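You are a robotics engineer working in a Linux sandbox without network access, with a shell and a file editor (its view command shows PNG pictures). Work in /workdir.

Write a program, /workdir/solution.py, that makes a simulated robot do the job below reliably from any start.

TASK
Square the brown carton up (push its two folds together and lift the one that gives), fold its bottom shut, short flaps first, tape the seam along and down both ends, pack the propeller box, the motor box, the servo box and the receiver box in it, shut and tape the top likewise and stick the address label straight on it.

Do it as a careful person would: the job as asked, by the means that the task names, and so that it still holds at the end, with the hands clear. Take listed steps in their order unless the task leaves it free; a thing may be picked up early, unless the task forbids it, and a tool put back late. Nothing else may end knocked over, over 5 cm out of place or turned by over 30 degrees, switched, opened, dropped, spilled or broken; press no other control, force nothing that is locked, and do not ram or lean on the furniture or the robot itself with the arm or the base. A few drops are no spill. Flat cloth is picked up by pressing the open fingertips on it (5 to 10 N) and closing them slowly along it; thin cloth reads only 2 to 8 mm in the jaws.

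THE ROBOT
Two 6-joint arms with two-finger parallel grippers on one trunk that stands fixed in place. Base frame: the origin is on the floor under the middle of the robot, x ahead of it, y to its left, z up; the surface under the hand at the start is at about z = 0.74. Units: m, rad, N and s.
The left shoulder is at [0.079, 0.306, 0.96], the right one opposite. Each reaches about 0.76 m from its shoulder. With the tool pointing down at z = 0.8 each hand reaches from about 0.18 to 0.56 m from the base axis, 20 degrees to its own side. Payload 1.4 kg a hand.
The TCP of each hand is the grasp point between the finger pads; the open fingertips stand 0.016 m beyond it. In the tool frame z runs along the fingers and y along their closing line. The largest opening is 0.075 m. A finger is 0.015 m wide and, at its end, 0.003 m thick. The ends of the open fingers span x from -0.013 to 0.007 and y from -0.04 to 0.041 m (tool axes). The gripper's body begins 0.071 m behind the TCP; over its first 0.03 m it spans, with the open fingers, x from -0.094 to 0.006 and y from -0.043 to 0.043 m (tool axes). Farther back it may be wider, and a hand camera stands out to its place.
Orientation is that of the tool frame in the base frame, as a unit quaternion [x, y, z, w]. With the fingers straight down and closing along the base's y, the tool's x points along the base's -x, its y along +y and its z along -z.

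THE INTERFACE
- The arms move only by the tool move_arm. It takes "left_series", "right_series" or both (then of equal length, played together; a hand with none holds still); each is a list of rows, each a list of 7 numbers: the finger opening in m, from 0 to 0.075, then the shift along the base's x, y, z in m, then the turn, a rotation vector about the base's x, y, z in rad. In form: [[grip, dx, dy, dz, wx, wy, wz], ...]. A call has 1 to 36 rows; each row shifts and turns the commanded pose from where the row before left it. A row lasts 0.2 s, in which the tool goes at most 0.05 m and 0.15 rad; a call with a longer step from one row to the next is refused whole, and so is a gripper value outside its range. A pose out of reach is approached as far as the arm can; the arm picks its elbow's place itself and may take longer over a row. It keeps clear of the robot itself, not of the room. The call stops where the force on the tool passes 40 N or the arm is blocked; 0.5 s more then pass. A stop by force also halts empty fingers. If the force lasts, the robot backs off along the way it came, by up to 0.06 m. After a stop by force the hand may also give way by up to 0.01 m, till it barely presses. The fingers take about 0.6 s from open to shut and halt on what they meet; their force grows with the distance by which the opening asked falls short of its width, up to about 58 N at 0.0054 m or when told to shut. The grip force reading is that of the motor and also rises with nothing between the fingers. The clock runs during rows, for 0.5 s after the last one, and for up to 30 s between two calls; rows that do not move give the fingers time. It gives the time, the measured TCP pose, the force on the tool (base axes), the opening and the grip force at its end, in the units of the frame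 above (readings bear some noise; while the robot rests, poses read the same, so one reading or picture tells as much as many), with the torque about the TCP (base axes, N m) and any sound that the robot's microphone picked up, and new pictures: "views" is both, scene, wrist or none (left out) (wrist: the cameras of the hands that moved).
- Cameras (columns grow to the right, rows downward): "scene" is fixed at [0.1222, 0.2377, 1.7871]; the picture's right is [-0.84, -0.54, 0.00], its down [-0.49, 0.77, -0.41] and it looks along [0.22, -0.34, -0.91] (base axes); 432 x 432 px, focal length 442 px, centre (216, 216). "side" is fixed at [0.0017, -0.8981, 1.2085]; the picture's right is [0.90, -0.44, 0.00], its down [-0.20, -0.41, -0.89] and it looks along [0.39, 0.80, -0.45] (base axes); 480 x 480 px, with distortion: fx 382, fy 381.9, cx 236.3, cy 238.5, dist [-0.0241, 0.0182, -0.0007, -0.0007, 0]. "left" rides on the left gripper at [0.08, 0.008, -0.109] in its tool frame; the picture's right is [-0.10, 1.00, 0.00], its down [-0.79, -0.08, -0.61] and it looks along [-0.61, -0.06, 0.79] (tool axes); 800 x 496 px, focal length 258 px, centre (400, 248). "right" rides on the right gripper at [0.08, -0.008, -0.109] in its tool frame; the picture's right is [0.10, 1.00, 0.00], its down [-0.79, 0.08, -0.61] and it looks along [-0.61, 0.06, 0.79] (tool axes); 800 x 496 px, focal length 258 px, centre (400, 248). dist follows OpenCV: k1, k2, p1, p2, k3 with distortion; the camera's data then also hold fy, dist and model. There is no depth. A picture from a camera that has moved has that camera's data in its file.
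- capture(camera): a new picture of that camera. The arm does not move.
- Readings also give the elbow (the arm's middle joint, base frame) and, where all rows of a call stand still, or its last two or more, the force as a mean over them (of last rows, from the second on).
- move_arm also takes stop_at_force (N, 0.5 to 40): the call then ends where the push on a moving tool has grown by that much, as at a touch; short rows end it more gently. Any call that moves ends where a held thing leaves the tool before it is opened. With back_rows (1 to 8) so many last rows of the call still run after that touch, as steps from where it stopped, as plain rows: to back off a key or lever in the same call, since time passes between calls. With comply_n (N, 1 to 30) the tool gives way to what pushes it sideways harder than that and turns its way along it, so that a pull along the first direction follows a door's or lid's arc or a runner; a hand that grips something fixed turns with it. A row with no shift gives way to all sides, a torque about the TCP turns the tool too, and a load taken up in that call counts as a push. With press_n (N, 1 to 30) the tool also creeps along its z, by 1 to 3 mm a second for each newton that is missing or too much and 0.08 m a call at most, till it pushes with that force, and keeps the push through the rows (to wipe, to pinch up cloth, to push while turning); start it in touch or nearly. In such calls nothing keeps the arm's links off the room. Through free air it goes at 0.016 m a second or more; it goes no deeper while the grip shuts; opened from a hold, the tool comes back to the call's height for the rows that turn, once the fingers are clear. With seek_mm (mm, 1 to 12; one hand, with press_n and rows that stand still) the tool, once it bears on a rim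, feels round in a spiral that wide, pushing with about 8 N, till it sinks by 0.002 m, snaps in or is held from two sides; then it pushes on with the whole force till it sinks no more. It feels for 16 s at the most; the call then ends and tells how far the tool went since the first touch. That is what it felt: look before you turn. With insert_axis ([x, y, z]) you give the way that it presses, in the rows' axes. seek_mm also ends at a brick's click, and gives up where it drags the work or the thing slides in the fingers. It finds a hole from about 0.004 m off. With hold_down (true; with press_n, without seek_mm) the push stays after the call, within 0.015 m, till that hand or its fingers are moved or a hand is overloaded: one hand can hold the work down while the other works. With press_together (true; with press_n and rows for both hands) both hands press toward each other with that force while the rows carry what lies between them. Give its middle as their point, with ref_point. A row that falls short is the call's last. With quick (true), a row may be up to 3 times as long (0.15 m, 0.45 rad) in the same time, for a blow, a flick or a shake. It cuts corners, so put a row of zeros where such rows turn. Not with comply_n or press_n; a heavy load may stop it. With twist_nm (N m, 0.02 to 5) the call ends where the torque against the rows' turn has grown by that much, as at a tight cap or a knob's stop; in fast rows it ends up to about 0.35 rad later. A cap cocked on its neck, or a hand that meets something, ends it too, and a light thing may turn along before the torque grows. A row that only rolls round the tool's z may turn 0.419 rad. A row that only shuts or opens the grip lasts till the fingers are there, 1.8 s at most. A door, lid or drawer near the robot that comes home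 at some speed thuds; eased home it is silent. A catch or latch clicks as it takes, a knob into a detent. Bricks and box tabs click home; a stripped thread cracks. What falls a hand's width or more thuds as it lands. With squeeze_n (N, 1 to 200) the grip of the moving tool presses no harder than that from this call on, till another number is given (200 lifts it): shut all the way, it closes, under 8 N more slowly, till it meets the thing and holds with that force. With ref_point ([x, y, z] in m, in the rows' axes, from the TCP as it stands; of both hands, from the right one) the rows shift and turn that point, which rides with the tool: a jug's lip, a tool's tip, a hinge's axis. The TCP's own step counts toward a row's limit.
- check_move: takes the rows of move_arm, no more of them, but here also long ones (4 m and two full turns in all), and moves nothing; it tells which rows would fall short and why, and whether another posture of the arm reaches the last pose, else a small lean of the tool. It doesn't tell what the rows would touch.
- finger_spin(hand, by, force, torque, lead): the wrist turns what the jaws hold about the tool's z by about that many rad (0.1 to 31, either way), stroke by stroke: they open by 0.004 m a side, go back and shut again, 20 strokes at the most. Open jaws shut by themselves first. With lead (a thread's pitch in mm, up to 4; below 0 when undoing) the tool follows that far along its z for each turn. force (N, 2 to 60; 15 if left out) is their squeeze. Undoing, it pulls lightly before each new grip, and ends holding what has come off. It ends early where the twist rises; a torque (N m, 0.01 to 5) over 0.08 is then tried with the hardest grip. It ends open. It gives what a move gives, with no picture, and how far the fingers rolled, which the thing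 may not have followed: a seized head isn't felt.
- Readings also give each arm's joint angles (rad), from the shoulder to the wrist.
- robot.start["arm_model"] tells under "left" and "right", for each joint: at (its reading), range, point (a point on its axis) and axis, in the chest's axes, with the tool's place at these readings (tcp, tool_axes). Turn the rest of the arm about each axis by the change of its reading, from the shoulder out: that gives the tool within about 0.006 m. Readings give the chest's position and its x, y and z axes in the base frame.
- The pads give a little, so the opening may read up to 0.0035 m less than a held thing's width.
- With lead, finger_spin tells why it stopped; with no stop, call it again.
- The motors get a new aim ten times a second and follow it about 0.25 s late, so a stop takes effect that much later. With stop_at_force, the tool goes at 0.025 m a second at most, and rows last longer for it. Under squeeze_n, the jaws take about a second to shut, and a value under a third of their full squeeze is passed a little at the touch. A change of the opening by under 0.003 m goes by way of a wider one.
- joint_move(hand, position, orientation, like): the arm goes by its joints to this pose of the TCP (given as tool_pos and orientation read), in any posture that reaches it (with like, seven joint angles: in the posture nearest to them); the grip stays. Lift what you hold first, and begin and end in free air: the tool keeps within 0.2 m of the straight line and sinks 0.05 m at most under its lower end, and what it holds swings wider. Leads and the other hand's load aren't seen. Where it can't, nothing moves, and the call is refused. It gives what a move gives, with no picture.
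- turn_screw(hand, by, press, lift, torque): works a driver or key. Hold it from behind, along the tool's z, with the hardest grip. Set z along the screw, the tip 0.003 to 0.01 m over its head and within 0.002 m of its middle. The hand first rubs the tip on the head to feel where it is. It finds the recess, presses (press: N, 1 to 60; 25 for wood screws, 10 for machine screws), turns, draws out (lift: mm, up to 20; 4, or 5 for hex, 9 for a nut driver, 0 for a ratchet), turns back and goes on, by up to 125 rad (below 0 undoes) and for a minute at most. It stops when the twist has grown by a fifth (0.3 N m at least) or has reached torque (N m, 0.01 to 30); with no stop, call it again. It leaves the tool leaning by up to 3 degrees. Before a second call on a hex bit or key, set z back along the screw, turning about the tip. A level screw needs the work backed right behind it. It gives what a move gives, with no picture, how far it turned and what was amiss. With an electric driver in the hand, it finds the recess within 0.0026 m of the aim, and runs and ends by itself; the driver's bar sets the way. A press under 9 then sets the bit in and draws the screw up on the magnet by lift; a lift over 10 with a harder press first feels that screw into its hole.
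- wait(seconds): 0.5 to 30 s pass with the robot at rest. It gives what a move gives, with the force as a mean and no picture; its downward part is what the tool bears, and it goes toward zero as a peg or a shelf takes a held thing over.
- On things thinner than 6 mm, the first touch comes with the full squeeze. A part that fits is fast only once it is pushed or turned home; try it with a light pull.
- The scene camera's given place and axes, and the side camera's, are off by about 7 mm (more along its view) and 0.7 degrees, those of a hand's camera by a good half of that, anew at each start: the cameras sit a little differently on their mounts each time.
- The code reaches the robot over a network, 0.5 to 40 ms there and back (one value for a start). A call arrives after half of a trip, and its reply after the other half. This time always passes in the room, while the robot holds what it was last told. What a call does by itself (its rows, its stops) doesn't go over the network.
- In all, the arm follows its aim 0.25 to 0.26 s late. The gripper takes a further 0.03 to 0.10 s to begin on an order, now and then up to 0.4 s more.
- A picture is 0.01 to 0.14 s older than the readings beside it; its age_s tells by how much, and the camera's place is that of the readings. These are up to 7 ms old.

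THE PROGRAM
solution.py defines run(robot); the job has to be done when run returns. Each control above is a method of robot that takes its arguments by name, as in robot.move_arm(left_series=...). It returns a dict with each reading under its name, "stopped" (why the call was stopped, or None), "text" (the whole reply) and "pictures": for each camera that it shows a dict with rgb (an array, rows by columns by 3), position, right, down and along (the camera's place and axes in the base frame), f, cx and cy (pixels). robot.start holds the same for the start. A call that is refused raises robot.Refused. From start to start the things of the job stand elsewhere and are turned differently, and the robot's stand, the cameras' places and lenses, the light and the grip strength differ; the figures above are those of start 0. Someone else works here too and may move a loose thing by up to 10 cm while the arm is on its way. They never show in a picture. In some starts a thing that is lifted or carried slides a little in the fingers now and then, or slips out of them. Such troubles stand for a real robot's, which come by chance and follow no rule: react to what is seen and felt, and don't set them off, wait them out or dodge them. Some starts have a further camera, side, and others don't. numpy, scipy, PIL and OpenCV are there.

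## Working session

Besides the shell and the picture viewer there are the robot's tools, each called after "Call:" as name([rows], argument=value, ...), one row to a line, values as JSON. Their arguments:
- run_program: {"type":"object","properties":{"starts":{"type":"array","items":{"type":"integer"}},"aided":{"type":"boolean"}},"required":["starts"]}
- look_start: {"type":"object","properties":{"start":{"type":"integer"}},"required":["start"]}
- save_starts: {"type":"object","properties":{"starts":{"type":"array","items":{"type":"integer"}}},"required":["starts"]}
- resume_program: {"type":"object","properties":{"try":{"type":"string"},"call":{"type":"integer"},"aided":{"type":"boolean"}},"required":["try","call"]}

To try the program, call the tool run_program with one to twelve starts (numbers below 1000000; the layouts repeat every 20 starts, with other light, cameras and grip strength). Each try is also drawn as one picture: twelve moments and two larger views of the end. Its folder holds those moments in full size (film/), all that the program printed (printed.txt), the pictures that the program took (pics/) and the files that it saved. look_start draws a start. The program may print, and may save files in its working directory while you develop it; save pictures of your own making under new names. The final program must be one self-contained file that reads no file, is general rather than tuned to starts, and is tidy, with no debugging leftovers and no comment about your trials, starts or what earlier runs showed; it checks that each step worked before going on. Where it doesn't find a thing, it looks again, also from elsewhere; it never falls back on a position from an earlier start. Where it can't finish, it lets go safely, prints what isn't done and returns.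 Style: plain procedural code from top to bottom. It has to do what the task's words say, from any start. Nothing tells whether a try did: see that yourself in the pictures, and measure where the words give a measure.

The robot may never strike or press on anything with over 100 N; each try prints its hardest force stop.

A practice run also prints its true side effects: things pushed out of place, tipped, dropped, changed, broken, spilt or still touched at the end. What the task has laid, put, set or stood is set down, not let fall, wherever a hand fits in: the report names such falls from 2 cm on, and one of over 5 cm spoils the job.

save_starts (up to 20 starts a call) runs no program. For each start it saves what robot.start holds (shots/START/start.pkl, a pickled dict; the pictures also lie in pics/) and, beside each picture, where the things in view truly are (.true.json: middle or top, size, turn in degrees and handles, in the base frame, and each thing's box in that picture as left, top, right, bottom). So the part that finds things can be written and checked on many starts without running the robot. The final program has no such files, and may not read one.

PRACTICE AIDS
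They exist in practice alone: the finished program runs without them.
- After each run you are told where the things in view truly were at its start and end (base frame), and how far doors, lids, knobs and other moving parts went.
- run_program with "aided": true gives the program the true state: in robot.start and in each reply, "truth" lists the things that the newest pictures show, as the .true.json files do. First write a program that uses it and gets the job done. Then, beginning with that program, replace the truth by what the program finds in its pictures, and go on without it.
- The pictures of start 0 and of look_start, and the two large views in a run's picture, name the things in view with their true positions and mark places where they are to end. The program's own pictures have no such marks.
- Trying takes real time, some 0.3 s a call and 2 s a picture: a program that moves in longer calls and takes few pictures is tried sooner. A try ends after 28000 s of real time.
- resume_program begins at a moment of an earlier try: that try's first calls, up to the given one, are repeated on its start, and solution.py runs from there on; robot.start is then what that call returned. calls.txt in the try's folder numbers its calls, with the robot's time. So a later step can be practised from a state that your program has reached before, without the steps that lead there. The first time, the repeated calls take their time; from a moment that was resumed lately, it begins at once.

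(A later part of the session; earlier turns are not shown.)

Call:
run_program(starts=[40,42,44,45,47,48,50,53,55,57,58,59], aided=true)

```text
start 40: the program ran to its end; ended at 1358 s after 778 calls; force stops 0; side effects: none; picture: runs/070_start40/film.png
truly, at the start (base frame, m): brown carton middle [0.351, -0.188, 0.742], turned -103.0 degrees; propeller box middle [0.527, -0.315, 0.757], turned -105.0 degrees; brown carton inside top [0.307, -0.179, 0.828], turned -103.0 degrees; motor box middle [0.255, -0.001, 0.76], turned -68.0 degrees; servo box middle [0.357, 0.136, 0.758], turned -91.0 degrees; receiver box middle [0.425, 0.016, 0.753], turned 159.0 degrees; address label middle [0.531, 0.043, 0.815], turned -103.0 degrees; brown carton back wall middle [0.314, -0.354, 0.752], turned to 178.0 degrees (shut 90.0, open 0.0); brown carton back top flap middle [0.405, -0.375, 0.752], turned to 0.0 degrees (shut 90.0, open 0.0); brown carton right wall middle [0.306, -0.389, 0.745], turned to 2.0 degrees (shut 90.0, open 0.0); brown carton front top flap middle [0.443, -0.209, 0.742], turned to 0.0 degrees (shut 90.0, open 0.0); brown carton left wall middle [0.359, -0.154, 0.749], turned to 2.0 degrees (shut 90.0, open 0.0); brown carton right top flap middle [0.394, -0.408, 0.745], turned to -0.0 degrees (shut 90.0, open 0.0); brown carton back bottom flap middle [0.222, -0.334, 0.752], turned to 0.0 degrees (shut 90.0, open 0.0); brown carton left top flap middle [0.446, -0.174, 0.749], turned to 0.0 degrees (shut 90.0, open 0.0); brown carton front bottom flap middle [0.259, -0.168, 0.742], turned to 0.0 degrees (shut 90.0, open 0.0)
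truly, at the end (base frame, m): brown carton middle [0.475, -0.13, 0.792], turned -65.0 degrees; address label middle [0.435, -0.151, 0.845], turned -156.0 degrees; red tape gun middle [0.312, -0.666, 0.769], turned -1.0 degrees; brown carton right top flap middle [0.43, -0.242, 0.839], turned to 90.0 degrees (shut 90.0, open 0.0); brown carton right wall middle [0.449, -0.28, 0.792], turned to 87.9 degrees (shut 90.0, open 0.0); brown carton back wall middle [0.32, -0.21, 0.792], turned to 92.1 degrees (shut 90.0, open 0.0); brown carton back top flap middle [0.359, -0.191, 0.843], turned to 89.8 degrees (shut 90.0, open 0.0); brown carton back bottom flap middle [0.359, -0.191, 0.742], turned to 90.0 degrees (shut 90.0, open 0.0); brown carton front top flap middle [0.436, -0.149, 0.843], turned to 90.3 degrees (shut 90.0, open 0.0); brown carton left top flap middle [0.365, -0.098, 0.839], turned to 90.0 degrees (shut 90.0, open 0.0)
truly, parts that move: brown carton back wall turns from 90 (shut) to 0 (open) degrees: 178 at the start, 45 to 178 on the way, 92.1 at the end; brown carton back top flap turns from 90 (shut) to 0 (open) degrees: 0 at the start, -1.5 to 90.3 on the way, 89.8 at the end; brown carton right wall turns from 90 (shut) to 0 (open) degrees: 2 at the start, 2 to 135 on the way, 87.9 at the end; brown carton front top flap turns from 90 (shut) to 0 (open) degrees: 0 at the start, -1.5 to 90.3 on the way, 90.3 at the end; brown carton left wall turns from 90 (shut) to 0 (open) degrees: 2 at the start, 2 to 135 on the way, 87.9 at the end; brown carton right top flap turns from 90 (shut) to 0 (open) degrees: -0 at the start, -0 to 126.2 on the way, 90 at the end; brown carton back bottom flap turns from 90 (shut) to 0 (open) degrees: 0 at the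 start, -0.6 to 90.3 on the way, 90 at the end; brown carton left top flap turns from 90 (shut) to 0 (open) degrees: 0 at the start, 0 to 95.6 on the way, 90 at the end
end: call 778 t 1357.8 wall 1402 mid 0.397 -0.170 0.052 yaw -65 tilt 90 BT=90 FT=90 LT=90 LW=88 RT=90

start 42: the program ran to its end; ended at 1597 s after 947 calls; force stops 0; side effects: none; picture: runs/070_start42/film.png
truly, at the start (base frame, m): brown carton middle [0.401, -0.038, 0.742], turned -103.0 degrees; propeller box middle [0.577, -0.165, 0.757], turned -105.0 degrees; brown carton inside top [0.357, -0.029, 0.828], turned -103.0 degrees; motor box middle [0.305, 0.18, 0.76], turned 82.0 degrees; servo box middle [0.456, 0.267, 0.758], turned -66.0 degrees; receiver box middle [0.465, 0.155, 0.753], turned 115.0 degrees; address label middle [0.581, 0.193, 0.815], turned -103.0 degrees; red tape gun middle [0.34, -0.461, 0.769], turned -3.0 degrees; brown carton left bottom flap middle [0.321, 0.016, 0.749], turned to 0.0 degrees (shut 90.0, open 0.0); brown carton left wall middle [0.409, -0.004, 0.749], turned to 2.0 degrees (shut 90.0, open 0.0); brown carton front bottom flap middle [0.309, -0.018, 0.742], turned to 0.0 degrees (shut 90.0, open 0.0); label feeder middle [0.607, 0.187, 0.777], turned -103.0 degrees; brown carton left top flap middle [0.496, -0.024, 0.749], turned to 0.0 degrees (shut 90.0, open 0.0); brown carton right wall middle [0.356, -0.239, 0.745], turned to 2.0 degrees (shut 90.0, open 0.0); brown carton right bottom flap middle [0.268, -0.219, 0.745], turned to -0.0 degrees (shut 90.0, open 0.0); brown carton front top flap middle [0.493, -0.059, 0.742], turned to 0.0 degrees (shut 90.0, open 0.0)
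truly, at the end (base frame, m): brown carton middle [0.465, -0.1, 0.792], turned -65.0 degrees; address label middle [0.581, 0.193, 0.815], turned -103.0 degrees; red tape gun middle [0.399, -0.419, 0.769], turned 30.0 degrees; brown carton right top flap middle [0.421, -0.211, 0.839], turned to 90.0 degrees (shut 90.0, open 0.0); brown carton right wall middle [0.44, -0.249, 0.792], turned to 88.6 degrees (shut 90.0, open 0.0); brown carton back wall middle [0.31, -0.178, 0.792], turned to 91.4 degrees (shut 90.0, open 0.0); brown carton back top flap middle [0.349, -0.16, 0.843], turned to 90.1 degrees (shut 90.0, open 0.0); folded t-shirt middle [0.063, -0.777, 0.769], turned 169.0 degrees; folded t-shirt middle [0.072, -0.782, 0.749], turned 166.0 degrees; washing basket middle [0.444, -0.802, 0.775], turned 167.0 degrees; brown carton back bottom flap middle [0.349, -0.16, 0.742], turned to 90.0 degrees (shut 90.0, open 0.0); brown carton front top flap middle [0.426, -0.119, 0.843], turned to 90.3 degrees (shut 90.0, open 0.0)
truly, parts that move: brown carton left bottom flap turns from 90 (shut) to 0 (open) degrees: 0 at the start, -21.1 to 149.2 on the way, 89.8 at the end; brown carton left wall turns from 90 (shut) to 0 (open) degrees: 2 at the start, 2 to 135 on the way, 88.6 at the end; brown carton front bottom flap turns from 90 (shut) to 0 (open) degrees: 0 at the start, -1.5 to 90.3 on the way, 90 at the end; brown carton left top flap turns from 90 (shut) to 0 (open) degrees: 0 at the start, 0 to 95.7 on the way, 90 at the end; brown carton right wall turns from 90 (shut) to 0 (open) degrees: 2 at the start, 2 to 135 on the way, 88.6 at the end; brown carton right bottom flap turns from 90 (shut) to 0 (open) degrees: -0 at the start, -0.6 to 143.7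 on the way, 89.7 at the end; brown carton front top flap turns from 90 (shut) to 0 (open) degrees: 0 at the start, -1.4 to 90.3 on the way, 90.3 at the end; brown carton back wall turns from 90 (shut) to 0 (open) degrees: 178 at the start, 45 to 178 on the way, 91.4 at the end
call 273 trouble: the roller does not leave the top @ tape_off<tape_seam<tape
call 761 trouble: the roller does not leave the top @ tape_off<tape_seam<tape
call 844 trouble: the roller does not leave the top @ tape_off<tape_seam<tape
call 924 trouble: the roller does not leave the top @ tape_off<tape_seam<tape
NOT DONE 10 tape the top
end: call 947 t 1597.1 wall 1765 mid 0.388 -0.139 0.052 yaw -65 tilt 90 BB=90 BT=90 FB=90 FT=90 LT=90 LW=89 RT=90

start 44: the program ran to its end; ended at 768 s after 419 calls; force stops 0; side effects: parcel gun is still touched; picture: runs/070_start44/film.png
truly, at the start (base frame, m): brown carton middle [0.309, -0.138, 0.742], turned -98.0 degrees; propeller box middle [0.517, -0.166, 0.757], turned -112.0 degrees; brown carton inside top [0.265, -0.132, 0.828], turned -98.0 degrees; motor box middle [0.308, 0.058, 0.76], turned -105.0 degrees; servo box middle [0.384, 0.044, 0.758], turned -103.0 degrees; receiver box middle [0.338, 0.188, 0.753], turned -91.0 degrees; address label middle [0.549, 0.084, 0.815], turned -116.0 degrees; brown carton back wall middle [0.286, -0.306, 0.752], turned to 178.0 degrees (shut 90.0, open 0.0); brown carton back top flap middle [0.379, -0.319, 0.752], turned to 0.0 degrees (shut 90.0, open 0.0); brown carton right wall middle [0.281, -0.341, 0.745], turned to 2.0 degrees (shut 90.0, open 0.0); brown carton back bottom flap middle [0.193, -0.293, 0.752], turned to 0.0 degrees (shut 90.0, open 0.0);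 brown carton left wall middle [0.314, -0.103, 0.749], turned to 2.0 degrees (shut 90.0, open 0.0); brown carton front top flap middle [0.402, -0.151, 0.742], turned to 0.0 degrees (shut 90.0, open 0.0); brown carton left top flap middle [0.403, -0.115, 0.749], turned to 0.0 degrees (shut 90.0, open 0.0); brown carton front bottom flap middle [0.216, -0.125, 0.742], turned to 0.0 degrees (shut 90.0, open 0.0); brown carton right bottom flap middle [0.192, -0.328, 0.745], turned to -0.0 degrees (shut 90.0, open 0.0)
truly, at the end (base frame, m): brown carton middle [0.312, -0.216, 0.876], turned -55.0 degrees; propeller box middle [0.476, -0.501, 0.757], turned -121.0 degrees; brown carton inside top [0.383, -0.166, 0.921], turned -55.0 degrees; motor box middle [0.308, 0.058, 0.76], turned -105.0 degrees; servo box middle [0.203, -0.523, 0.758], turned 119.0 degrees; receiver box middle [0.338, 0.188, 0.753], turned -91.0 degrees; address label middle [0.549, 0.084, 0.815], turned -116.0 degrees; red tape gun middle [0.226, -0.513, 0.958], turned 179.0 degrees; brown carton right wall middle [0.455, -0.268, 0.876], turned to 87.8 degrees (shut 90.0, open 0.0); brown carton right bottom flap middle [0.431, -0.232, 0.923], turned to 90.2 degrees (shut 90.0, open 0.0); brown carton front bottom flap middle [0.347, -0.191, 0.927], turned to 90.2 degrees (shut 90.0, open 0.0); brown carton front top flap middle [0.312, -0.216, 0.783], turned to 1.0 degrees (shut 90.0, open 0.0); brown carton right top flap middle [0.455, -0.268, 0.787], turned to -0.0 degrees (shut 90.0, open 0.0); brown carton back bottom flap middle [0.422, -0.146, 0.927], turned to 90.3 degrees (shut 90.0, open 0.0); brown carton left bottom flap middle [0.338, -0.105, 0.921], turned to 92.5 degrees (shut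 90.0, open 0.0); brown carton back wall middle [0.457, -0.121, 0.876], turned to 92.2 degrees (shut 90.0, open 0.0)
truly, parts that move: brown carton back wall turns from 90 (shut) to 0 (open) degrees: 178 at the start, 45 to 178 on the way, 92.2 at the end; brown carton back top flap turns from 90 (shut) to 0 (open) degrees: 0 at the start, -0.4 to 1.7 on the way, -0.4 at the end; brown carton right wall turns from 90 (shut) to 0 (open) degrees: 2 at the start, 2 to 135 on the way, 87.8 at the end; brown carton back bottom flap turns from 90 (shut) to 0 (open) degrees: 0 at the start, 0 to 90.3 on the way, 90.3 at the end; brown carton left wall turns from 90 (shut) to 0 (open) degrees: 2 at the start, 2 to 135 on the way, 87.8 at the end; brown carton front top flap turns from 90 (shut) to 0 (open) degrees: 0 at the start, 0 to 1.5 on the way, 1 at the end; brown carton left top flap turns from 90 (shut) to 0 (open) degrees: 0 at the start, 0 to 0 on the way, -0 at the end; brown carton front bottom flap turns from 90 (shut) to 0 (open) degrees: 0 at the start, 0 to 90.3 on the way, 90.2 at the end
call 329 trouble: an arm fell short @ settle<hover<put
call 350 trouble: an arm fell short @ settle<hover<put
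call 372 trouble: an arm fell short @ settle<hover<put
NOT DONE 5 tape the bottom
call 386 trouble: an arm fell short @ settle<hover<put
call 407 trouble: an arm fell short @ settle<hover<put
end: call 419 t 768.1 wall 839 mid 0.385 -0.168 0.136 yaw -55 tilt 90 BB=90 FB=90 LB=92 LW=88 RB=90

start 45: the program ran to its end; ended at 438 s after 265 calls; force stops 0; side effects: none; picture: runs/070_start45/film.png
truly, at the start (base frame, m): brown carton middle [0.337, -0.112, 0.742], turned -91.0 degrees; propeller box middle [0.527, -0.215, 0.757], turned -105.0 degrees; brown carton inside top [0.292, -0.111, 0.828], turned -91.0 degrees; motor box middle [0.33, 0.063, 0.76], turned -108.0 degrees; servo box middle [0.4, 0.243, 0.758], turned -6.0 degrees; receiver box middle [0.415, 0.123, 0.753], turned 101.0 degrees; address label middle [0.551, 0.176, 0.815], turned -120.0 degrees; brown carton left wall middle [0.337, -0.076, 0.749], turned to 2.0 degrees (shut 90.0, open 0.0); brown carton front top flap middle [0.43, -0.113, 0.742], turned to 0.0 degrees (shut 90.0, open 0.0); brown carton back wall middle [0.335, -0.281, 0.752], turned to 178.0 degrees (shut 90.0, open 0.0); brown carton left top flap middle [0.427, -0.077, 0.749], turned to 0.0 degrees (shut 90.0, open 0.0); brown carton back top flap middle [0.429, -0.282, 0.752], turned to 0.0 degrees (shut 90.0, open 0.0); brown carton front bottom flap middle [0.243, -0.111, 0.742], turned to 0.0 degrees (shut 90.0, open 0.0); brown carton left bottom flap middle [0.247, -0.076, 0.749], turned to 0.0 degrees (shut 90.0, open 0.0); brown carton right wall middle [0.335, -0.317, 0.745], turned to 2.0 degrees (shut 90.0, open 0.0); brown carton back bottom flap middle [0.241, -0.281,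 0.752], turned to 0.0 degrees (shut 90.0, open 0.0)
truly, at the end (base frame, m): brown carton middle [0.298, -0.158, 0.876], turned -87.0 degrees; propeller box middle [0.204, -0.498, 0.757], turned 31.0 degrees; brown carton inside top [0.385, -0.153, 0.921], turned -87.0 degrees; motor box middle [0.28, 0.101, 0.76], turned -60.0 degrees; servo box middle [0.4, 0.243, 0.758], turned -6.0 degrees; receiver box middle [0.415, 0.123, 0.753], turned 101.0 degrees; address label middle [0.551, 0.176, 0.815], turned -120.0 degrees; red tape gun middle [0.283, -0.579, 0.769], turned 0.0 degrees; brown carton right bottom flap middle [0.392, -0.274, 0.966], turned to -0.0 degrees (shut 90.0, open 0.0); brown carton right wall middle [0.392, -0.274, 0.876], turned to 90.5 degrees (shut 90.0, open 0.0); brown carton right top flap middle [0.392, -0.274, 0.787], turned to -0.0 degrees (shut 90.0, open 0.0); brown carton front bottom flap middle [0.298, -0.158, 0.97], turned to 0.1 degrees (shut 90.0, open 0.0); brown carton front top flap middle [0.298, -0.158, 0.783], turned to 0.1 degrees (shut 90.0, open 0.0); brown carton back bottom flap middle [0.472, -0.147, 0.97], turned to 0.0 degrees (shut 90.0, open 0.0); brown carton back wall middle [0.472, -0.147, 0.876], turned to 89.5 degrees (shut 90.0, open 0.0); washing basket middle [0.394, -0.852, 0.775], turned 167.0 degrees
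truly, parts that move: brown carton left wall turns from 90 (shut) to 0 (open) degrees: 2 at the start, 2 to 135 on the way, 90.5 at the end; brown carton front top flap turns from 90 (shut) to 0 (open) degrees: 0 at the start, 0 to 0.1 on the way, 0.1 at the end; brown carton back wall turns from 90 (shut) to 0 (open) degrees: 178 at the start, 45 to 178 on the way, 89.5 at the end; brown carton left top flap turns from 90 (shut) to 0 (open) degrees: 0 at the start, 0 to 0 on the way, -0 at the end; brown carton back top flap turns from 90 (shut) to 0 (open) degrees: 0 at the start, 0 to 1.6 on the way, 1.6 at the end; brown carton front bottom flap turns from 90 (shut) to 0 (open) degrees: 0 at the start, 0 to 0.1 on the way, 0.1 at the end; brown carton left bottom flap turns from 90 (shut) to 0 (open) degrees: 0 at the start, 0 to 0 on the way, -0 at the end; brown carton right wall turns from 90 (shut) to 0 (open) degrees: 2 at the start, 2 to 135 on the way, 90.5 at the end
call 187 trouble: the carton is not found as it should be @ see_carton<clamp_and_carry<stand_up
call 220 trouble: the carton is not found as it should be @ see_carton
call 253 trouble: the carton is not found as it should be @ see_carton
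NOT DONE 2 stand it up
end: call 265 t 437.7 wall 506 mid 0.385 -0.152 0.136 yaw -87 tilt 90

start 47: the program ran to its end; ended at 1377 s after 805 calls; force stops 0; side effects: none; picture: runs/070_start47/film.png
truly, at the start (base frame, m): brown carton middle [0.351, -0.088, 0.742], turned -103.0 degrees; propeller box middle [0.527, -0.215, 0.757], turned -105.0 degrees; brown carton inside top [0.307, -0.079, 0.828], turned -103.0 degrees; motor box middle [0.418, 0.087, 0.76], turned 64.0 degrees; servo box middle [0.278, 0.229, 0.758], turned 13.0 degrees; receiver box middle [0.435, 0.237, 0.753], turned 56.0 degrees; address label middle [0.531, 0.143, 0.815], turned -103.0 degrees; brown carton left wall middle [0.359, -0.054, 0.749], turned to 2.0 degrees (shut 90.0, open 0.0); brown carton front bottom flap middle [0.259, -0.068, 0.742], turned to 0.0 degrees (shut 90.0, open 0.0); brown carton left bottom flap middle [0.271, -0.034, 0.749], turned to 0.0 degrees (shut 90.0, open 0.0); brown carton back wall middle [0.314, -0.254, 0.752], turned to 178.0 degrees (shut 90.0, open 0.0); brown carton left top flap middle [0.446, -0.074, 0.749], turned to 0.0 degrees (shut 90.0, open 0.0); brown carton front top flap middle [0.443, -0.109, 0.742], turned to 0.0 degrees (shut 90.0, open 0.0); brown carton back bottom flap middle [0.222, -0.234, 0.752], turned to 0.0 degrees (shut 90.0, open 0.0); brown carton back top flap middle [0.405, -0.275, 0.752], turned to 0.0 degrees (shut 90.0, open 0.0); label feeder middle [0.557, 0.137, 0.777], turned -103.0 degrees
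truly, at the end (base frame, m): brown carton middle [0.472, -0.123, 0.792], turned -63.0 degrees; address label middle [0.432, -0.144, 0.845], turned -153.0 degrees; red tape gun middle [0.291, -0.582, 0.769], turned -1.0 degrees; brown carton right top flap middle [0.431, -0.236, 0.839], turned to 90.0 degrees (shut 90.0, open 0.0); brown carton right wall middle [0.452, -0.274, 0.792], turned to 87.8 degrees (shut 90.0, open 0.0); brown carton back wall middle [0.321, -0.208, 0.792], turned to 92.2 degrees (shut 90.0, open 0.0); brown carton back top flap middle [0.359, -0.188, 0.843], turned to 90.0 degrees (shut 90.0, open 0.0); brown carton front top flap middle [0.434, -0.143, 0.843], turned to 90.3 degrees (shut 90.0, open 0.0); brown carton left top flap middle [0.362, -0.095, 0.839], turned to 90.0 degrees (shut 90.0, open 0.0); washing basket middle [0.394, -0.852, 0.775], turned 167.0 degrees
truly, parts that move: brown carton left wall turns from 90 (shut) to 0 (open) degrees: 2 at the start, 2 to 135 on the way, 87.8 at the end; brown carton front bottom flap turns from 90 (shut) to 0 (open) degrees: 0 at the start, -0.8 to 90.3 on the way, 90 at the end; brown carton left bottom flap turns from 90 (shut) to 0 (open) degrees: 0 at the start, -20.7 to 151.3 on the way, 89.8 at the end; brown carton back wall turns from 90 (shut) to 0 (open) degrees: 178 at the start, 45 to 178 on the way, 92.2 at the end; brown carton left top flap turns from 90 (shut) to 0 (open) degrees: 0 at the start, 0 to 93.1 on the way, 90 at the end; brown carton front top flap turns from 90 (shut) to 0 (open) degrees: 0 at the start, -1.5 to 90.3 on the way, 90.3 at the end; brown carton back bottom flap turns from 90 (shut) to 0 (open) degrees: 0 at the start, 0 to 90.3 on the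 way, 90 at the end; brown carton back top flap turns from 90 (shut) to 0 (open) degrees: 0 at the start, -0.8 to 90.3 on the way, 90 at the end
call 288 trouble: stopped in row 2 (right hand): the held thing left the tool; the commanded pose is now the @ travel<tape_on<tape_seam
end: call 805 t 1376.3 wall 1395 mid 0.396 -0.165 0.052 yaw -63 tilt 90 BT=90 FB=90 FT=90 LT=90 LW=88 RT=90

start 48: the program ran to its end; ended at 1370 s after 828 calls; force stops 0; side effects: parcel label is still touched; picture: runs/070_start48/film.png
truly, at the start (base frame, m): brown carton middle [0.351, -0.056, 0.742], turned -99.0 degrees; propeller box middle [0.506, -0.287, 0.757], turned 75.0 degrees; brown carton inside top [0.307, -0.05, 0.828], turned -99.0 degrees; motor box middle [0.358, 0.148, 0.76], turned 3.0 degrees; servo box middle [0.315, 0.269, 0.758], turned -63.0 degrees; receiver box middle [0.422, 0.234, 0.753], turned 88.0 degrees; address label middle [0.544, 0.153, 0.815], turned -71.0 degrees; brown carton left wall middle [0.356, -0.022, 0.749], turned to 2.0 degrees (shut 90.0, open 0.0); brown carton front bottom flap middle [0.258, -0.042, 0.742], turned to 0.0 degrees (shut 90.0, open 0.0); brown carton back wall middle [0.325, -0.224, 0.752], turned to 178.0 degrees (shut 90.0, open 0.0); brown carton left bottom flap middle [0.267, -0.008, 0.749], turned to 0.0 degrees (shut 90.0, open 0.0); brown carton back bottom flap middle [0.232, -0.21, 0.752], turned to 0.0 degrees (shut 90.0, open 0.0); brown carton front top flap middle [0.444, -0.07, 0.742], turned to 0.0 degrees (shut 90.0, open 0.0); brown carton left top flap middle [0.445, -0.035, 0.749], turned to 0.0 degrees (shut 90.0, open 0.0); brown carton back top flap middle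 [0.418, -0.238, 0.752], turned to 0.0 degrees (shut 90.0, open 0.0); carton leaflet middle [0.697, -0.203, 0.873], turned -103.0 degrees
truly, at the end (base frame, m): brown carton middle [0.467, -0.117, 0.792], turned -66.0 degrees; address label middle [0.278, 0.398, 0.926], turned -25.0 degrees; red tape gun middle [0.281, -0.524, 0.769], turned -1.0 degrees; brown carton right top flap middle [0.42, -0.227, 0.839], turned to 90.0 degrees (shut 90.0, open 0.0); brown carton right wall middle [0.439, -0.266, 0.792], turned to 87.7 degrees (shut 90.0, open 0.0); brown carton back top flap middle [0.351, -0.176, 0.843], turned to 90.1 degrees (shut 90.0, open 0.0); brown carton back wall middle [0.312, -0.193, 0.792], turned to 92.3 degrees (shut 90.0, open 0.0); washing basket middle [0.394, -0.802, 0.775], turned 167.0 degrees; brown carton back bottom flap middle [0.351, -0.176, 0.742], turned to 90.0 degrees (shut 90.0, open 0.0); brown carton front top flap middle [0.428, -0.134, 0.843], turned to 90.3 degrees (shut 90.0, open 0.0); folded t-shirt middle [0.013, -0.777, 0.769], turned 169.0 degrees; folded t-shirt middle [0.022, -0.782, 0.749], turned 166.0 degrees; brown carton left top flap middle [0.359, -0.082, 0.839], turned to 90.0 degrees (shut 90.0, open 0.0); label feeder middle [0.568, 0.162, 0.777], turned -71.0 degrees
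truly, parts that move: brown carton left wall turns from 90 (shut) to 0 (open) degrees: 2 at the start, 2 to 135 on the way, 87.7 at the end; brown carton front bottom flap turns from 90 (shut) to 0 (open) degrees: 0 at the start, -1.5 to 90.3 on the way, 90 at the end; brown carton back wall turns from 90 (shut) to 0 (open) degrees: 178 at the start, 45 to 178 on the way, 92.3 at the end; brown carton left bottom flap turns from 90 (shut) to 0 (open) degrees: 0 at the start, -20.3 to 152 on the way, 89.8 at the end; brown carton back bottom flap turns from 90 (shut) to 0 (open) degrees: 0 at the start, -0.4 to 90.3 on the way, 90 at the end; brown carton front top flap turns from 90 (shut) to 0 (open) degrees: 0 at the start, -1.7 to 90.3 on the way, 90.3 at the end; brown carton left top flap turns from 90 (shut) to 0 (open) degrees: 0 at the start, 0 to 94.9 on the way, 90 at the end; brown carton back top flap turns from 90 (shut) to 0 (open) degrees: 0 at the start, -0.6 to 90.3 on the way, 90.1 at the end
call 730 trouble: the left hand finds no free way @ travel<hover<lay_label
call 773 trouble: the label is not found @ find<peel<stick_label
call 816 trouble: the label is not found @ find<peel<stick_label
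NOT DONE 11 stick the label on
end: call 828 t 1369.5 wall 1394 mid 0.390 -0.155 0.052 yaw -66 tilt 90 BB=90 BT=90 FT=90 LT=90 RT=90

start 50: the program ran to its end; ended at 1380 s after 784 calls; force stops 2, the hardest at 40 N; side effects: none; picture: runs/070_start50/film.png
truly, at the start (base frame, m): brown carton middle [0.422, -0.099, 0.742], turned -108.0 degrees; propeller box middle [0.577, -0.215, 0.757], turned -105.0 degrees; brown carton inside top [0.38, -0.085, 0.828], turned -108.0 degrees; motor box middle [0.362, 0.115, 0.76], turned 8.0 degrees; servo box middle [0.414, 0.247, 0.758], turned 129.0 degrees; receiver box middle [0.487, 0.118, 0.753], turned 122.0 degrees; address label middle [0.629, 0.135, 0.815], turned -130.0 degrees; brown carton front bottom flap middle [0.333, -0.07, 0.742], turned to 0.0 degrees (shut 90.0, open 0.0); brown carton back bottom flap middle [0.279, -0.231, 0.752], turned to 0.0 degrees (shut 90.0, open 0.0); brown carton left bottom flap middle [0.348, -0.038, 0.749], turned to 0.0 degrees (shut 90.0, open 0.0); brown carton back wall middle [0.368, -0.26, 0.752], turned to 178.0 degrees (shut 90.0, open 0.0); brown carton left wall middle [0.433, -0.066, 0.749], turned to 2.0 degrees (shut 90.0, open 0.0); brown carton right bottom flap middle [0.272, -0.265, 0.745], turned to -0.0 degrees (shut 90.0, open 0.0); brown carton front top flap middle [0.511, -0.129, 0.742], turned to 0.0 degrees (shut 90.0, open 0.0); brown carton left top flap middle [0.518, -0.094, 0.749], turned to 0.0 degrees (shut 90.0, open 0.0); brown carton back top flap middle [0.457, -0.29, 0.752], turned to 0.0 degrees (shut 90.0, open 0.0)
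truly, at the end (base frame, m): brown carton middle [0.472, -0.122, 0.792], turned -63.0 degrees; address label middle [0.431, -0.147, 0.845], turned -154.0 degrees; red tape gun middle [0.298, -0.553, 0.769], turned -2.0 degrees; brown carton right top flap middle [0.431, -0.235, 0.839], turned to 90.0 degrees (shut 90.0, open 0.0); brown carton right wall middle [0.451, -0.273, 0.792], turned to 88.0 degrees (shut 90.0, open 0.0); brown carton back wall middle [0.32, -0.206, 0.792], turned to 92.0 degrees (shut 90.0, open 0.0); brown carton back top flap middle [0.359, -0.186, 0.843], turned to 89.9 degrees (shut 90.0, open 0.0); brown carton back bottom flap middle [0.359, -0.186, 0.742], turned to 90.0 degrees (shut 90.0, open 0.0); brown carton front top flap middle [0.434, -0.142, 0.843], turned to 90.3 degrees (shut 90.0, open 0.0); folded t-shirt middle [0.063, -0.827, 0.769], turned 169.0 degrees; folded t-shirt middle [0.072, -0.832, 0.749], turned 166.0 degrees; brown carton left top flap middle [0.362, -0.093, 0.839], turned to 90.0 degrees (shut 90.0, open 0.0)
truly, parts that move: brown carton front bottom flap turns from 90 (shut) to 0 (open) degrees: 0 at the start, -1.5 to 90.4 on the way, 90 at the end; brown carton back bottom flap turns from 90 (shut) to 0 (open) degrees: 0 at the start, -1.5 to 90.3 on the way, 90 at the end; brown carton left bottom flap turns from 90 (shut) to 0 (open) degrees: 0 at the start, -21.9 to 152.7 on the way, 89.8 at the end; brown carton back wall turns from 90 (shut) to 0 (open) degrees: 178 at the start, 45 to 178 on the way, 92 at the end; brown carton left wall turns from 90 (shut) to 0 (open) degrees: 2 at the start, 2 to 135 on the way, 88 at the end; brown carton right bottom flap turns from 90 (shut) to 0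 (open) degrees: -0 at the start, -1.9 to 146.8 on the way, 89.8 at the end; brown carton front top flap turns from 90 (shut) to 0 (open) degrees: 0 at the start, -1.5 to 90.3 on the way, 90.3 at the end; brown carton left top flap turns from 90 (shut) to 0 (open) degrees: 0 at the start, 0 to 96.1 on the way, 90 at the end
call 295 trouble: stopped in row 1 (right hand): the force on the tool passed its limit at 40 N (the reading @ release<put<put_away
call 320 trouble: stopped in row 1 (right hand): the force on the tool passed its limit at 40 N (the reading @ release<put<put_away
end: call 784 t 1378.8 wall 1385 mid 0.396 -0.164 0.052 yaw -63 tilt 90 BB=90 BT=90 FB=90 FT=90 LT=90 LW=88 RT=90

start 53: the program ran to its end; ended at 1337 s after 763 calls; force stops 0; side effects: none; picture: runs/070_start53/film.png
truly, at the start (base frame, m): brown carton middle [0.367, -0.099, 0.742], turned -108.0 degrees; propeller box middle [0.525, -0.266, 0.757], turned -105.0 degrees; brown carton inside top [0.324, -0.085, 0.828], turned -108.0 degrees; motor box middle [0.359, 0.139, 0.76], turned 70.0 degrees; servo box middle [0.478, 0.086, 0.758], turned 69.0 degrees; receiver box middle [0.364, 0.245, 0.753], turned 127.0 degrees; address label middle [0.597, 0.176, 0.815], turned -113.0 degrees; brown carton back bottom flap middle [0.225, -0.231, 0.752], turned to 0.0 degrees (shut 90.0, open 0.0); brown carton back wall middle [0.314, -0.261, 0.752], turned to 178.0 degrees (shut 90.0, open 0.0); brown carton front bottom flap middle [0.277, -0.07, 0.742], turned to 0.0 degrees (shut 90.0, open 0.0); brown carton left bottom flap middle [0.292, -0.038, 0.749], turned to 0.0 degrees (shut 90.0, open 0.0); brown carton left wall middle [0.377, -0.066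, 0.749], turned to 2.0 degrees (shut 90.0, open 0.0); brown carton back top flap middle [0.403, -0.29, 0.752], turned to 0.0 degrees (shut 90.0, open 0.0); brown carton front top flap middle [0.456, -0.128, 0.742], turned to 0.0 degrees (shut 90.0, open 0.0); brown carton left top flap middle [0.463, -0.094, 0.749], turned to 0.0 degrees (shut 90.0, open 0.0); label feeder middle [0.621, 0.165, 0.777], turned -113.0 degrees
truly, at the end (base frame, m): brown carton middle [0.472, -0.133, 0.792], turned -65.0 degrees; address label middle [0.435, -0.151, 0.845], turned -155.0 degrees; red tape gun middle [0.306, -0.578, 0.769], turned 6.0 degrees; brown carton right top flap middle [0.427, -0.244, 0.839], turned to 89.9 degrees (shut 90.0, open 0.0); brown carton right wall middle [0.447, -0.283, 0.792], turned to 87.9 degrees (shut 90.0, open 0.0); brown carton back wall middle [0.318, -0.212, 0.792], turned to 92.1 degrees (shut 90.0, open 0.0); brown carton back top flap middle [0.357, -0.194, 0.843], turned to 89.9 degrees (shut 90.0, open 0.0); brown carton front top flap middle [0.433, -0.151, 0.843], turned to 90.2 degrees (shut 90.0, open 0.0); folded t-shirt middle [0.063, -0.827, 0.769], turned 169.0 degrees; brown carton left top flap middle [0.362, -0.101, 0.839], turned to 89.9 degrees (shut 90.0, open 0.0); folded t-shirt middle [0.072, -0.832, 0.749], turned 166.0 degrees
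truly, parts that move: brown carton back bottom flap turns from 90 (shut) to 0 (open) degrees: 0 at the start, -0.3 to 90.3 on the way, 90 at the end; brown carton back wall turns from 90 (shut) to 0 (open) degrees: 178 at the start, 45 to 178 on the way, 92.1 at the end; brown carton front bottom flap turns from 90 (shut) to 0 (open) degrees: 0 at the start, -1.5 to 90.3 on the way, 90 at the end; brown carton left bottom flap turns from 90 (shut) to 0 (open) degrees: 0 at the start, -21.1 to 146.8 on the way, 89.8 at the end; brown carton left wall turns from 90 (shut) to 0 (open) degrees: 2 at the start, 2 to 135 on the way, 87.9 at the end; brown carton back top flap turns from 90 (shut) to 0 (open) degrees: 0 at the start, -0.9 to 90.3 on the way, 89.9 at the end; brown carton front top flap turns from 90 (shut) to 0 (open) degrees: 0 at the start, -1.5 to 90.3 on the way, 90.2 at the end; brown carton left top flap turns from 90 (shut) to 0 (open) degrees: 0 at the start, 0 to 94.3 on the way, 89.9 at the end
call 615 trouble: stopped in row 8 (right hand): the held thing left the tool; the commanded pose is now the @ travel<tape_on<tape_seam
end: call 763 t 1336.5 wall 1369 mid 0.395 -0.172 0.052 yaw -65 tilt 90 BT=90 FB=90 FT=90 LT=90 LW=88 RT=90

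start 55: the program ran to its end; ended at 235 s after 163 calls; force stops 0; side effects: none; picture: runs/070_start55/film.png
truly, at the start (base frame, m): brown carton middle [0.367, 0.035, 0.742], turned -93.0 degrees; propeller box middle [0.571, -0.143, 0.757], turned -106.0 degrees; brown carton inside top [0.323, 0.037, 0.828], turned -93.0 degrees; motor box middle [0.554, 0.313, 0.76], turned -174.0 degrees; servo box middle [0.447, 0.278, 0.758], turned -99.0 degrees; receiver box middle [0.319, 0.244, 0.753], turned 156.0 degrees; address label middle [0.647, 0.23, 0.815], turned -95.0 degrees; brown carton back wall middle [0.359, -0.135, 0.752], turned to 178.0 degrees (shut 90.0, open 0.0); brown carton back bottom flap middle [0.266, -0.13, 0.752], turned to 0.0 degrees (shut 90.0, open 0.0); brown carton right wall middle [0.358, -0.17, 0.745], turned to 2.0 degrees (shut 90.0, open 0.0); brown carton right bottom flap middle [0.268, -0.166, 0.745], turned to -0.0 degrees (shut 90.0, open 0.0); brown carton back top flap middle [0.453, -0.139, 0.752], turned to 0.0 degrees (shut 90.0, open 0.0); brown carton front bottom flap middle [0.273, 0.039, 0.742], turned to 0.0 degrees (shut 90.0, open 0.0); brown carton right top flap middle [0.448, -0.174, 0.745], turned to -0.0 degrees (shut 90.0, open 0.0); brown carton left wall middle [0.369, 0.07, 0.749], turned to 2.0 degrees (shut 90.0, open 0.0); brown carton left bottom flap middle [0.279, 0.074, 0.749], turned to 0.0 degrees (shut 90.0, open 0.0)
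truly, at the end (base frame, m): propeller box middle [0.571, -0.143, 0.757], turned -106.0 degrees; brown carton inside top [0.323, 0.037, 0.828], turned -93.0 degrees; motor box middle [0.554, 0.313, 0.76], turned -174.0 degrees; servo box middle [0.447, 0.278, 0.758], turned -99.0 degrees; receiver box middle [0.319, 0.244, 0.753], turned 156.0 degrees; address label middle [0.647, 0.23, 0.815], turned -95.0 degrees; red tape gun middle [0.283, -0.451, 0.769], turned 11.0 degrees; folded t-shirt middle [0.063, -0.727, 0.769], turned 169.0 degrees; folded t-shirt middle [0.072, -0.732, 0.749], turned 166.0 degrees; washing basket middle [0.444, -0.752, 0.775], turned 167.0 degrees; brown carton right bottom flap middle [0.268, -0.166, 0.745], turned to -0.0 degrees (shut 90.0, open 0.0); brown carton left bottom flap middle [0.279, 0.074, 0.749], turned to 0.0 degrees (shut 90.0, open 0.0); brown carton right wall middle [0.358, -0.17, 0.745], turned to 2.0 degrees (shut 90.0, open 0.0); brown carton left wall middle [0.369, 0.07, 0.749], turned to 2.0 degrees (shut 90.0, open 0.0); brown carton back bottom flap middle [0.266, -0.13, 0.752], turned to 0.0 degrees (shut 90.0, open 0.0); brown carton right top flap middle [0.448, -0.174, 0.745], turned to -0.0 degrees (shut 90.0, open 0.0)
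truly, parts that move: brown carton back wall turns from 90 (shut) to 0 (open) degrees: 178 at the start, 178 to 178 on the way, 178 at the end; brown carton back bottom flap turns from 90 (shut) to 0 (open) degrees: 0 at the start, 0 to 0 on the way, 0 at the end; brown carton right wall turns from 90 (shut) to 0 (open) degrees: 2 at the start, 2 to 2 on the way, 2 at the end; brown carton right bottom flap turns from 90 (shut) to 0 (open) degrees: -0 at the start, -0 to -0 on the way, -0 at the end; brown carton back top flap turns from 90 (shut) to 0 (open) degrees: 0 at the start, 0 to 0 on the way, 0 at the end; brown carton front bottom flap turns from 90 (shut) to 0 (open) degrees: 0 at the start, 0 to 0 on the way, 0 at the end; brown carton right top flap turns from 90 (shut) to 0 (open) degrees: -0 at the start, -0 to -0 on the way, -0 at the end; brown carton left wall turns from 90 (shut) to 0 (open) degrees: 2 at the start, 2 to 2 on the way, 2 at the end
call 75 trouble: there is no place to put the propeller box @ plan_move<move<make_room
call 94 trouble: there is no place to put the propeller box @ plan_move<move<make_room
call 113 trouble: there is no place to put the propeller box @ plan_move<move<make_room
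call 132 trouble: there is no place to put the propeller box @ plan_move<move<make_room
call 151 trouble: there is no place to put the propeller box @ plan_move<move<make_room
NOT DONE 1 square the carton up
end: call 163 t 234.6 wall 320 LW=2

start 57: the program ran to its end; ended at 1398 s after 782 calls; force stops 0; side effects: parcel label is still touched; picture: runs/070_start57/film.png
truly, at the start (base frame, m): brown carton middle [0.401, -0.138, 0.742], turned -103.0 degrees; propeller box middle [0.577, -0.265, 0.757], turned -105.0 degrees; brown carton inside top [0.357, -0.129, 0.828], turned -103.0 degrees; motor box middle [0.481, 0.195, 0.76], turned -136.0 degrees; servo box middle [0.335, 0.225, 0.758], turned 80.0 degrees; receiver box middle [0.393, 0.063, 0.753], turned -6.0 degrees; address label middle [0.581, 0.093, 0.815], turned -103.0 degrees; brown carton left bottom flap middle [0.321, -0.084, 0.749], turned to 0.0 degrees (shut 90.0, open 0.0); brown carton front bottom flap middle [0.309, -0.118, 0.742], turned to 0.0 degrees (shut 90.0, open 0.0); brown carton left wall middle [0.409, -0.104, 0.749], turned to 2.0 degrees (shut 90.0, open 0.0); brown carton back bottom flap middle [0.272, -0.284, 0.752], turned to 0.0 degrees (shut 90.0, open 0.0); brown carton back wall middle [0.364, -0.304, 0.752], turned to 178.0 degrees (shut 90.0, open 0.0); brown carton left top flap middle [0.496, -0.124, 0.749], turned to 0.0 degrees (shut 90.0, open 0.0); brown carton right bottom flap middle [0.268, -0.319, 0.745], turned to -0.0 degrees (shut 90.0, open 0.0); brown carton front top flap middle [0.493, -0.159, 0.742], turned to 0.0 degrees (shut 90.0, open 0.0); brown carton right wall middle [0.356, -0.339, 0.745], turned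 to 2.0 degrees (shut 90.0, open 0.0)
truly, at the end (base frame, m): brown carton middle [0.474, -0.126, 0.792], turned -64.0 degrees; address label middle [0.251, 0.4, 0.923], turned 5.0 degrees; red tape gun middle [0.294, -0.602, 0.769], turned -2.0 degrees; brown carton right top flap middle [0.431, -0.238, 0.839], turned to 90.0 degrees (shut 90.0, open 0.0); brown carton right wall middle [0.451, -0.276, 0.792], turned to 87.8 degrees (shut 90.0, open 0.0); brown carton back wall middle [0.321, -0.208, 0.792], turned to 92.2 degrees (shut 90.0, open 0.0); brown carton back top flap middle [0.36, -0.189, 0.843], turned to 90.0 degrees (shut 90.0, open 0.0); brown carton front top flap middle [0.435, -0.145, 0.843], turned to 90.2 degrees (shut 90.0, open 0.0); brown carton left top flap middle [0.364, -0.095, 0.839], turned to 90.0 degrees (shut 90.0, open 0.0)
truly, parts that move: brown carton left bottom flap turns from 90 (shut) to 0 (open) degrees: 0 at the start, -21.4 to 148.8 on the way, 89.8 at the end; brown carton front bottom flap turns from 90 (shut) to 0 (open) degrees: 0 at the start, -1.5 to 90.3 on the way, 90 at the end; brown carton left wall turns from 90 (shut) to 0 (open) degrees: 2 at the start, 2 to 135 on the way, 87.8 at the end; brown carton back bottom flap turns from 90 (shut) to 0 (open) degrees: 0 at the start, -0.3 to 90.3 on the way, 90 at the end; brown carton back wall turns from 90 (shut) to 0 (open) degrees: 178 at the start, 45 to 178 on the way, 92.2 at the end; brown carton left top flap turns from 90 (shut) to 0 (open) degrees: 0 at the start, 0 to 94 on the way, 90 at the end; brown carton right bottom flap turns from 90 (shut) to 0 (open) degrees: -0 at the start, -1.6 to 152.4 on the way, 89.7 at the end; brown carton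 front top flap turns from 90 (shut) to 0 (open) degrees: 0 at the start, -1.5 to 90.3 on the way, 90.2 at the end
call 684 trouble: the left hand finds no free way @ travel<hover<lay_label
call 727 trouble: the label is not found @ find<peel<stick_label
call 770 trouble: the label is not found @ find<peel<stick_label
NOT DONE 11 stick the label on
end: call 782 t 1398.0 wall 1579 mid 0.397 -0.167 0.052 yaw -64 tilt 90 BT=90 FT=90 LT=90 RB=90 RT=90

start 58: the program ran to its end; ended at 1472 s after 858 calls; force stops 0; side effects: none; picture: runs/070_start58/film.png
truly, at the start (base frame, m): brown carton middle [0.31, -0.116, 0.742], turned -85.0 degrees; propeller box middle [0.51, -0.138, 0.757], turned -84.0 degrees; brown carton inside top [0.265, -0.12, 0.828], turned -85.0 degrees; motor box middle [0.274, 0.072, 0.76], turned 132.0 degrees; servo box middle [0.419, 0.217, 0.758], turned -99.0 degrees; receiver box middle [0.382, 0.086, 0.753], turned -18.0 degrees; address label middle [0.535, 0.111, 0.815], turned -130.0 degrees; brown carton back wall middle [0.325, -0.286, 0.752], turned to 178.0 degrees (shut 90.0, open 0.0); brown carton back top flap middle [0.418, -0.277, 0.752], turned to 0.0 degrees (shut 90.0, open 0.0); brown carton front top flap middle [0.403, -0.108, 0.742], turned to 0.0 degrees (shut 90.0, open 0.0); brown carton left wall middle [0.306, -0.081, 0.749], turned to 2.0 degrees (shut 90.0, open 0.0); brown carton back bottom flap middle [0.231, -0.294, 0.752], turned to 0.0 degrees (shut 90.0, open 0.0); brown carton left top flap middle [0.396, -0.073, 0.749], turned to 0.0 degrees (shut 90.0, open 0.0); brown carton front bottom flap middle [0.216, -0.125, 0.742], turned to 0.0 degrees (shut 90.0, open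 0.0); brown carton left bottom flap middle [0.217, -0.089, 0.749], turned to 0.0 degrees (shut 90.0, open 0.0); red tape gun middle [0.337, -0.476, 0.769], turned 3.0 degrees
truly, at the end (base frame, m): brown carton middle [0.464, -0.124, 0.792], turned -63.0 degrees; address label middle [0.424, -0.149, 0.845], turned -153.0 degrees; red tape gun middle [0.233, -0.544, 0.769], turned -12.0 degrees; brown carton right top flap middle [0.423, -0.237, 0.839], turned to 89.9 degrees (shut 90.0, open 0.0); brown carton right wall middle [0.443, -0.275, 0.792], turned to 87.9 degrees (shut 90.0, open 0.0); brown carton back wall middle [0.312, -0.209, 0.792], turned to 92.1 degrees (shut 90.0, open 0.0); brown carton back top flap middle [0.351, -0.189, 0.843], turned to 90.0 degrees (shut 90.0, open 0.0); brown carton back bottom flap middle [0.351, -0.189, 0.742], turned to 90.0 degrees (shut 90.0, open 0.0); brown carton front top flap middle [0.425, -0.144, 0.843], turned to 90.2 degrees (shut 90.0, open 0.0); washing basket middle [0.394, -0.852, 0.775], turned 167.0 degrees; brown carton left top flap middle [0.353, -0.096, 0.839], turned to 89.9 degrees (shut 90.0, open 0.0)
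truly, parts that move: brown carton back wall turns from 90 (shut) to 0 (open) degrees: 178 at the start, 45 to 178 on the way, 92.1 at the end; brown carton back top flap turns from 90 (shut) to 0 (open) degrees: 0 at the start, -1.4 to 90.3 on the way, 90 at the end; brown carton front top flap turns from 90 (shut) to 0 (open) degrees: 0 at the start, -1.5 to 90.3 on the way, 90.2 at the end; brown carton left wall turns from 90 (shut) to 0 (open) degrees: 2 at the start, 2 to 135 on the way, 87.9 at the end; brown carton back bottom flap turns from 90 (shut) to 0 (open) degrees: 0 at the start, -1.4 to 90.3 on the way, 90 at the end; brown carton left top flap turns from 90 (shut) to 0 (open) degrees: 0 at the start, 0 to 93.3 on the way, 89.9 at the end; brown carton front bottom flap turns from 90 (shut) to 0 (open) degrees: 0 at the start, -1.5 to 90.3 on the way, 90 at the end; brown carton left bottom flap turns from 90 (shut) to 0 (open) degrees: 0 at the start, -21.5 to 145.6 on the way, 89.8 at the end
call 673 trouble: the roller does not leave the top @ tape_off<tape_seam<tape
call 760 trouble: the roller does not leave the top @ tape_off<tape_seam<tape
end: call 858 t 1471.4 wall 1563 mid 0.388 -0.166 0.052 yaw -63 tilt 90 BT=90 FT=90 LT=90 LW=88 RT=90

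start 59: the program ran to its end; ended at 1527 s after 855 calls; force stops 1, the hardest at 40 N; side effects: none; picture: runs/070_start59/film.png
truly, at the start (base frame, m): brown carton middle [0.401, -0.138, 0.742], turned -103.0 degrees; propeller box middle [0.577, -0.265, 0.757], turned -105.0 degrees; brown carton inside top [0.357, -0.129, 0.828], turned -103.0 degrees; motor box middle [0.328, 0.049, 0.76], turned -144.0 degrees; servo box middle [0.328, 0.205, 0.758], turned -128.0 degrees; receiver box middle [0.494, 0.19, 0.753], turned 86.0 degrees; address label middle [0.581, 0.093, 0.815], turned -103.0 degrees; brown carton back bottom flap middle [0.272, -0.284, 0.752], turned to 0.0 degrees (shut 90.0, open 0.0); brown carton back wall middle [0.364, -0.304, 0.752], turned to 178.0 degrees (shut 90.0, open 0.0); brown carton front bottom flap middle [0.309, -0.118, 0.742], turned to 0.0 degrees (shut 90.0, open 0.0); brown carton left bottom flap middle [0.321, -0.084, 0.749], turned to 0.0 degrees (shut 90.0, open 0.0); brown carton left wall middle [0.409, -0.104, 0.749], turned to 2.0 degrees (shut 90.0, open 0.0); brown carton back top flap middle [0.455, -0.325, 0.752], turned to 0.0 degrees (shut 90.0, open 0.0); brown carton front top flap middle [0.493, -0.159, 0.742], turned to 0.0 degrees (shut 90.0, open 0.0); brown carton left top flap middle [0.496, -0.124, 0.749], turned to 0.0 degrees (shut 90.0, open 0.0); red tape gun middle [0.34, -0.561, 0.769], turned -3.0 degrees
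truly, at the end (base frame, m): brown carton middle [0.474, -0.131, 0.792], turned -64.0 degrees; address label middle [0.436, -0.153, 0.845], turned -155.0 degrees; red tape gun middle [0.294, -0.599, 0.769], turned -2.0 degrees; brown carton right top flap middle [0.43, -0.243, 0.839], turned to 90.0 degrees (shut 90.0, open 0.0); brown carton right wall middle [0.451, -0.281, 0.792], turned to 87.9 degrees (shut 90.0, open 0.0); brown carton back wall middle [0.32, -0.212, 0.792], turned to 92.1 degrees (shut 90.0, open 0.0); brown carton back top flap middle [0.359, -0.193, 0.843], turned to 89.9 degrees (shut 90.0, open 0.0); brown carton front top flap middle [0.435, -0.15, 0.843], turned to 90.2 degrees (shut 90.0, open 0.0); brown carton left top flap middle [0.364, -0.1, 0.839], turned to 90.0 degrees (shut 90.0, open 0.0)
truly, parts that move: brown carton back bottom flap turns from 90 (shut) to 0 (open) degrees: 0 at the start, 0 to 90.3 on the way, 90 at the end; brown carton back wall turns from 90 (shut) to 0 (open) degrees: 178 at the start, 45 to 178 on the way, 92.1 at the end; brown carton front bottom flap turns from 90 (shut) to 0 (open) degrees: 0 at the start, -0.3 to 90.4 on the way, 90 at the end; brown carton left bottom flap turns from 90 (shut) to 0 (open) degrees: 0 at the start, -21.2 to 151.4 on the way, 89.8 at the end; brown carton left wall turns from 90 (shut) to 0 (open) degrees: 2 at the start, 2 to 135 on the way, 87.9 at the end; brown carton back top flap turns from 90 (shut) to 0 (open) degrees: 0 at the start, -0.7 to 90.3 on the way, 89.9 at the end; brown carton front top flap turns from 90 (shut) to 0 (open) degrees: 0 at the start, -1.5 to 90.3 on the way, 90.2 at the end; brown carton left top flap turns from 90 (shut)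 to 0 (open) degrees: 0 at the start, 0 to 99.8 on the way, 90 at the end
call 302 trouble: the tape does not cover the seam and both ends @ tape_seam<tape
call 788 trouble: stopped in row 1 (left hand): the force on the tool passed its limit at 40 N (the readings @ peel<stick_label
end: call 855 t 1526.0 wall 1612 mid 0.397 -0.171 0.052 yaw -64 tilt 90 BT=90 FB=90 FT=90 LT=90 LW=88 RT=90
```

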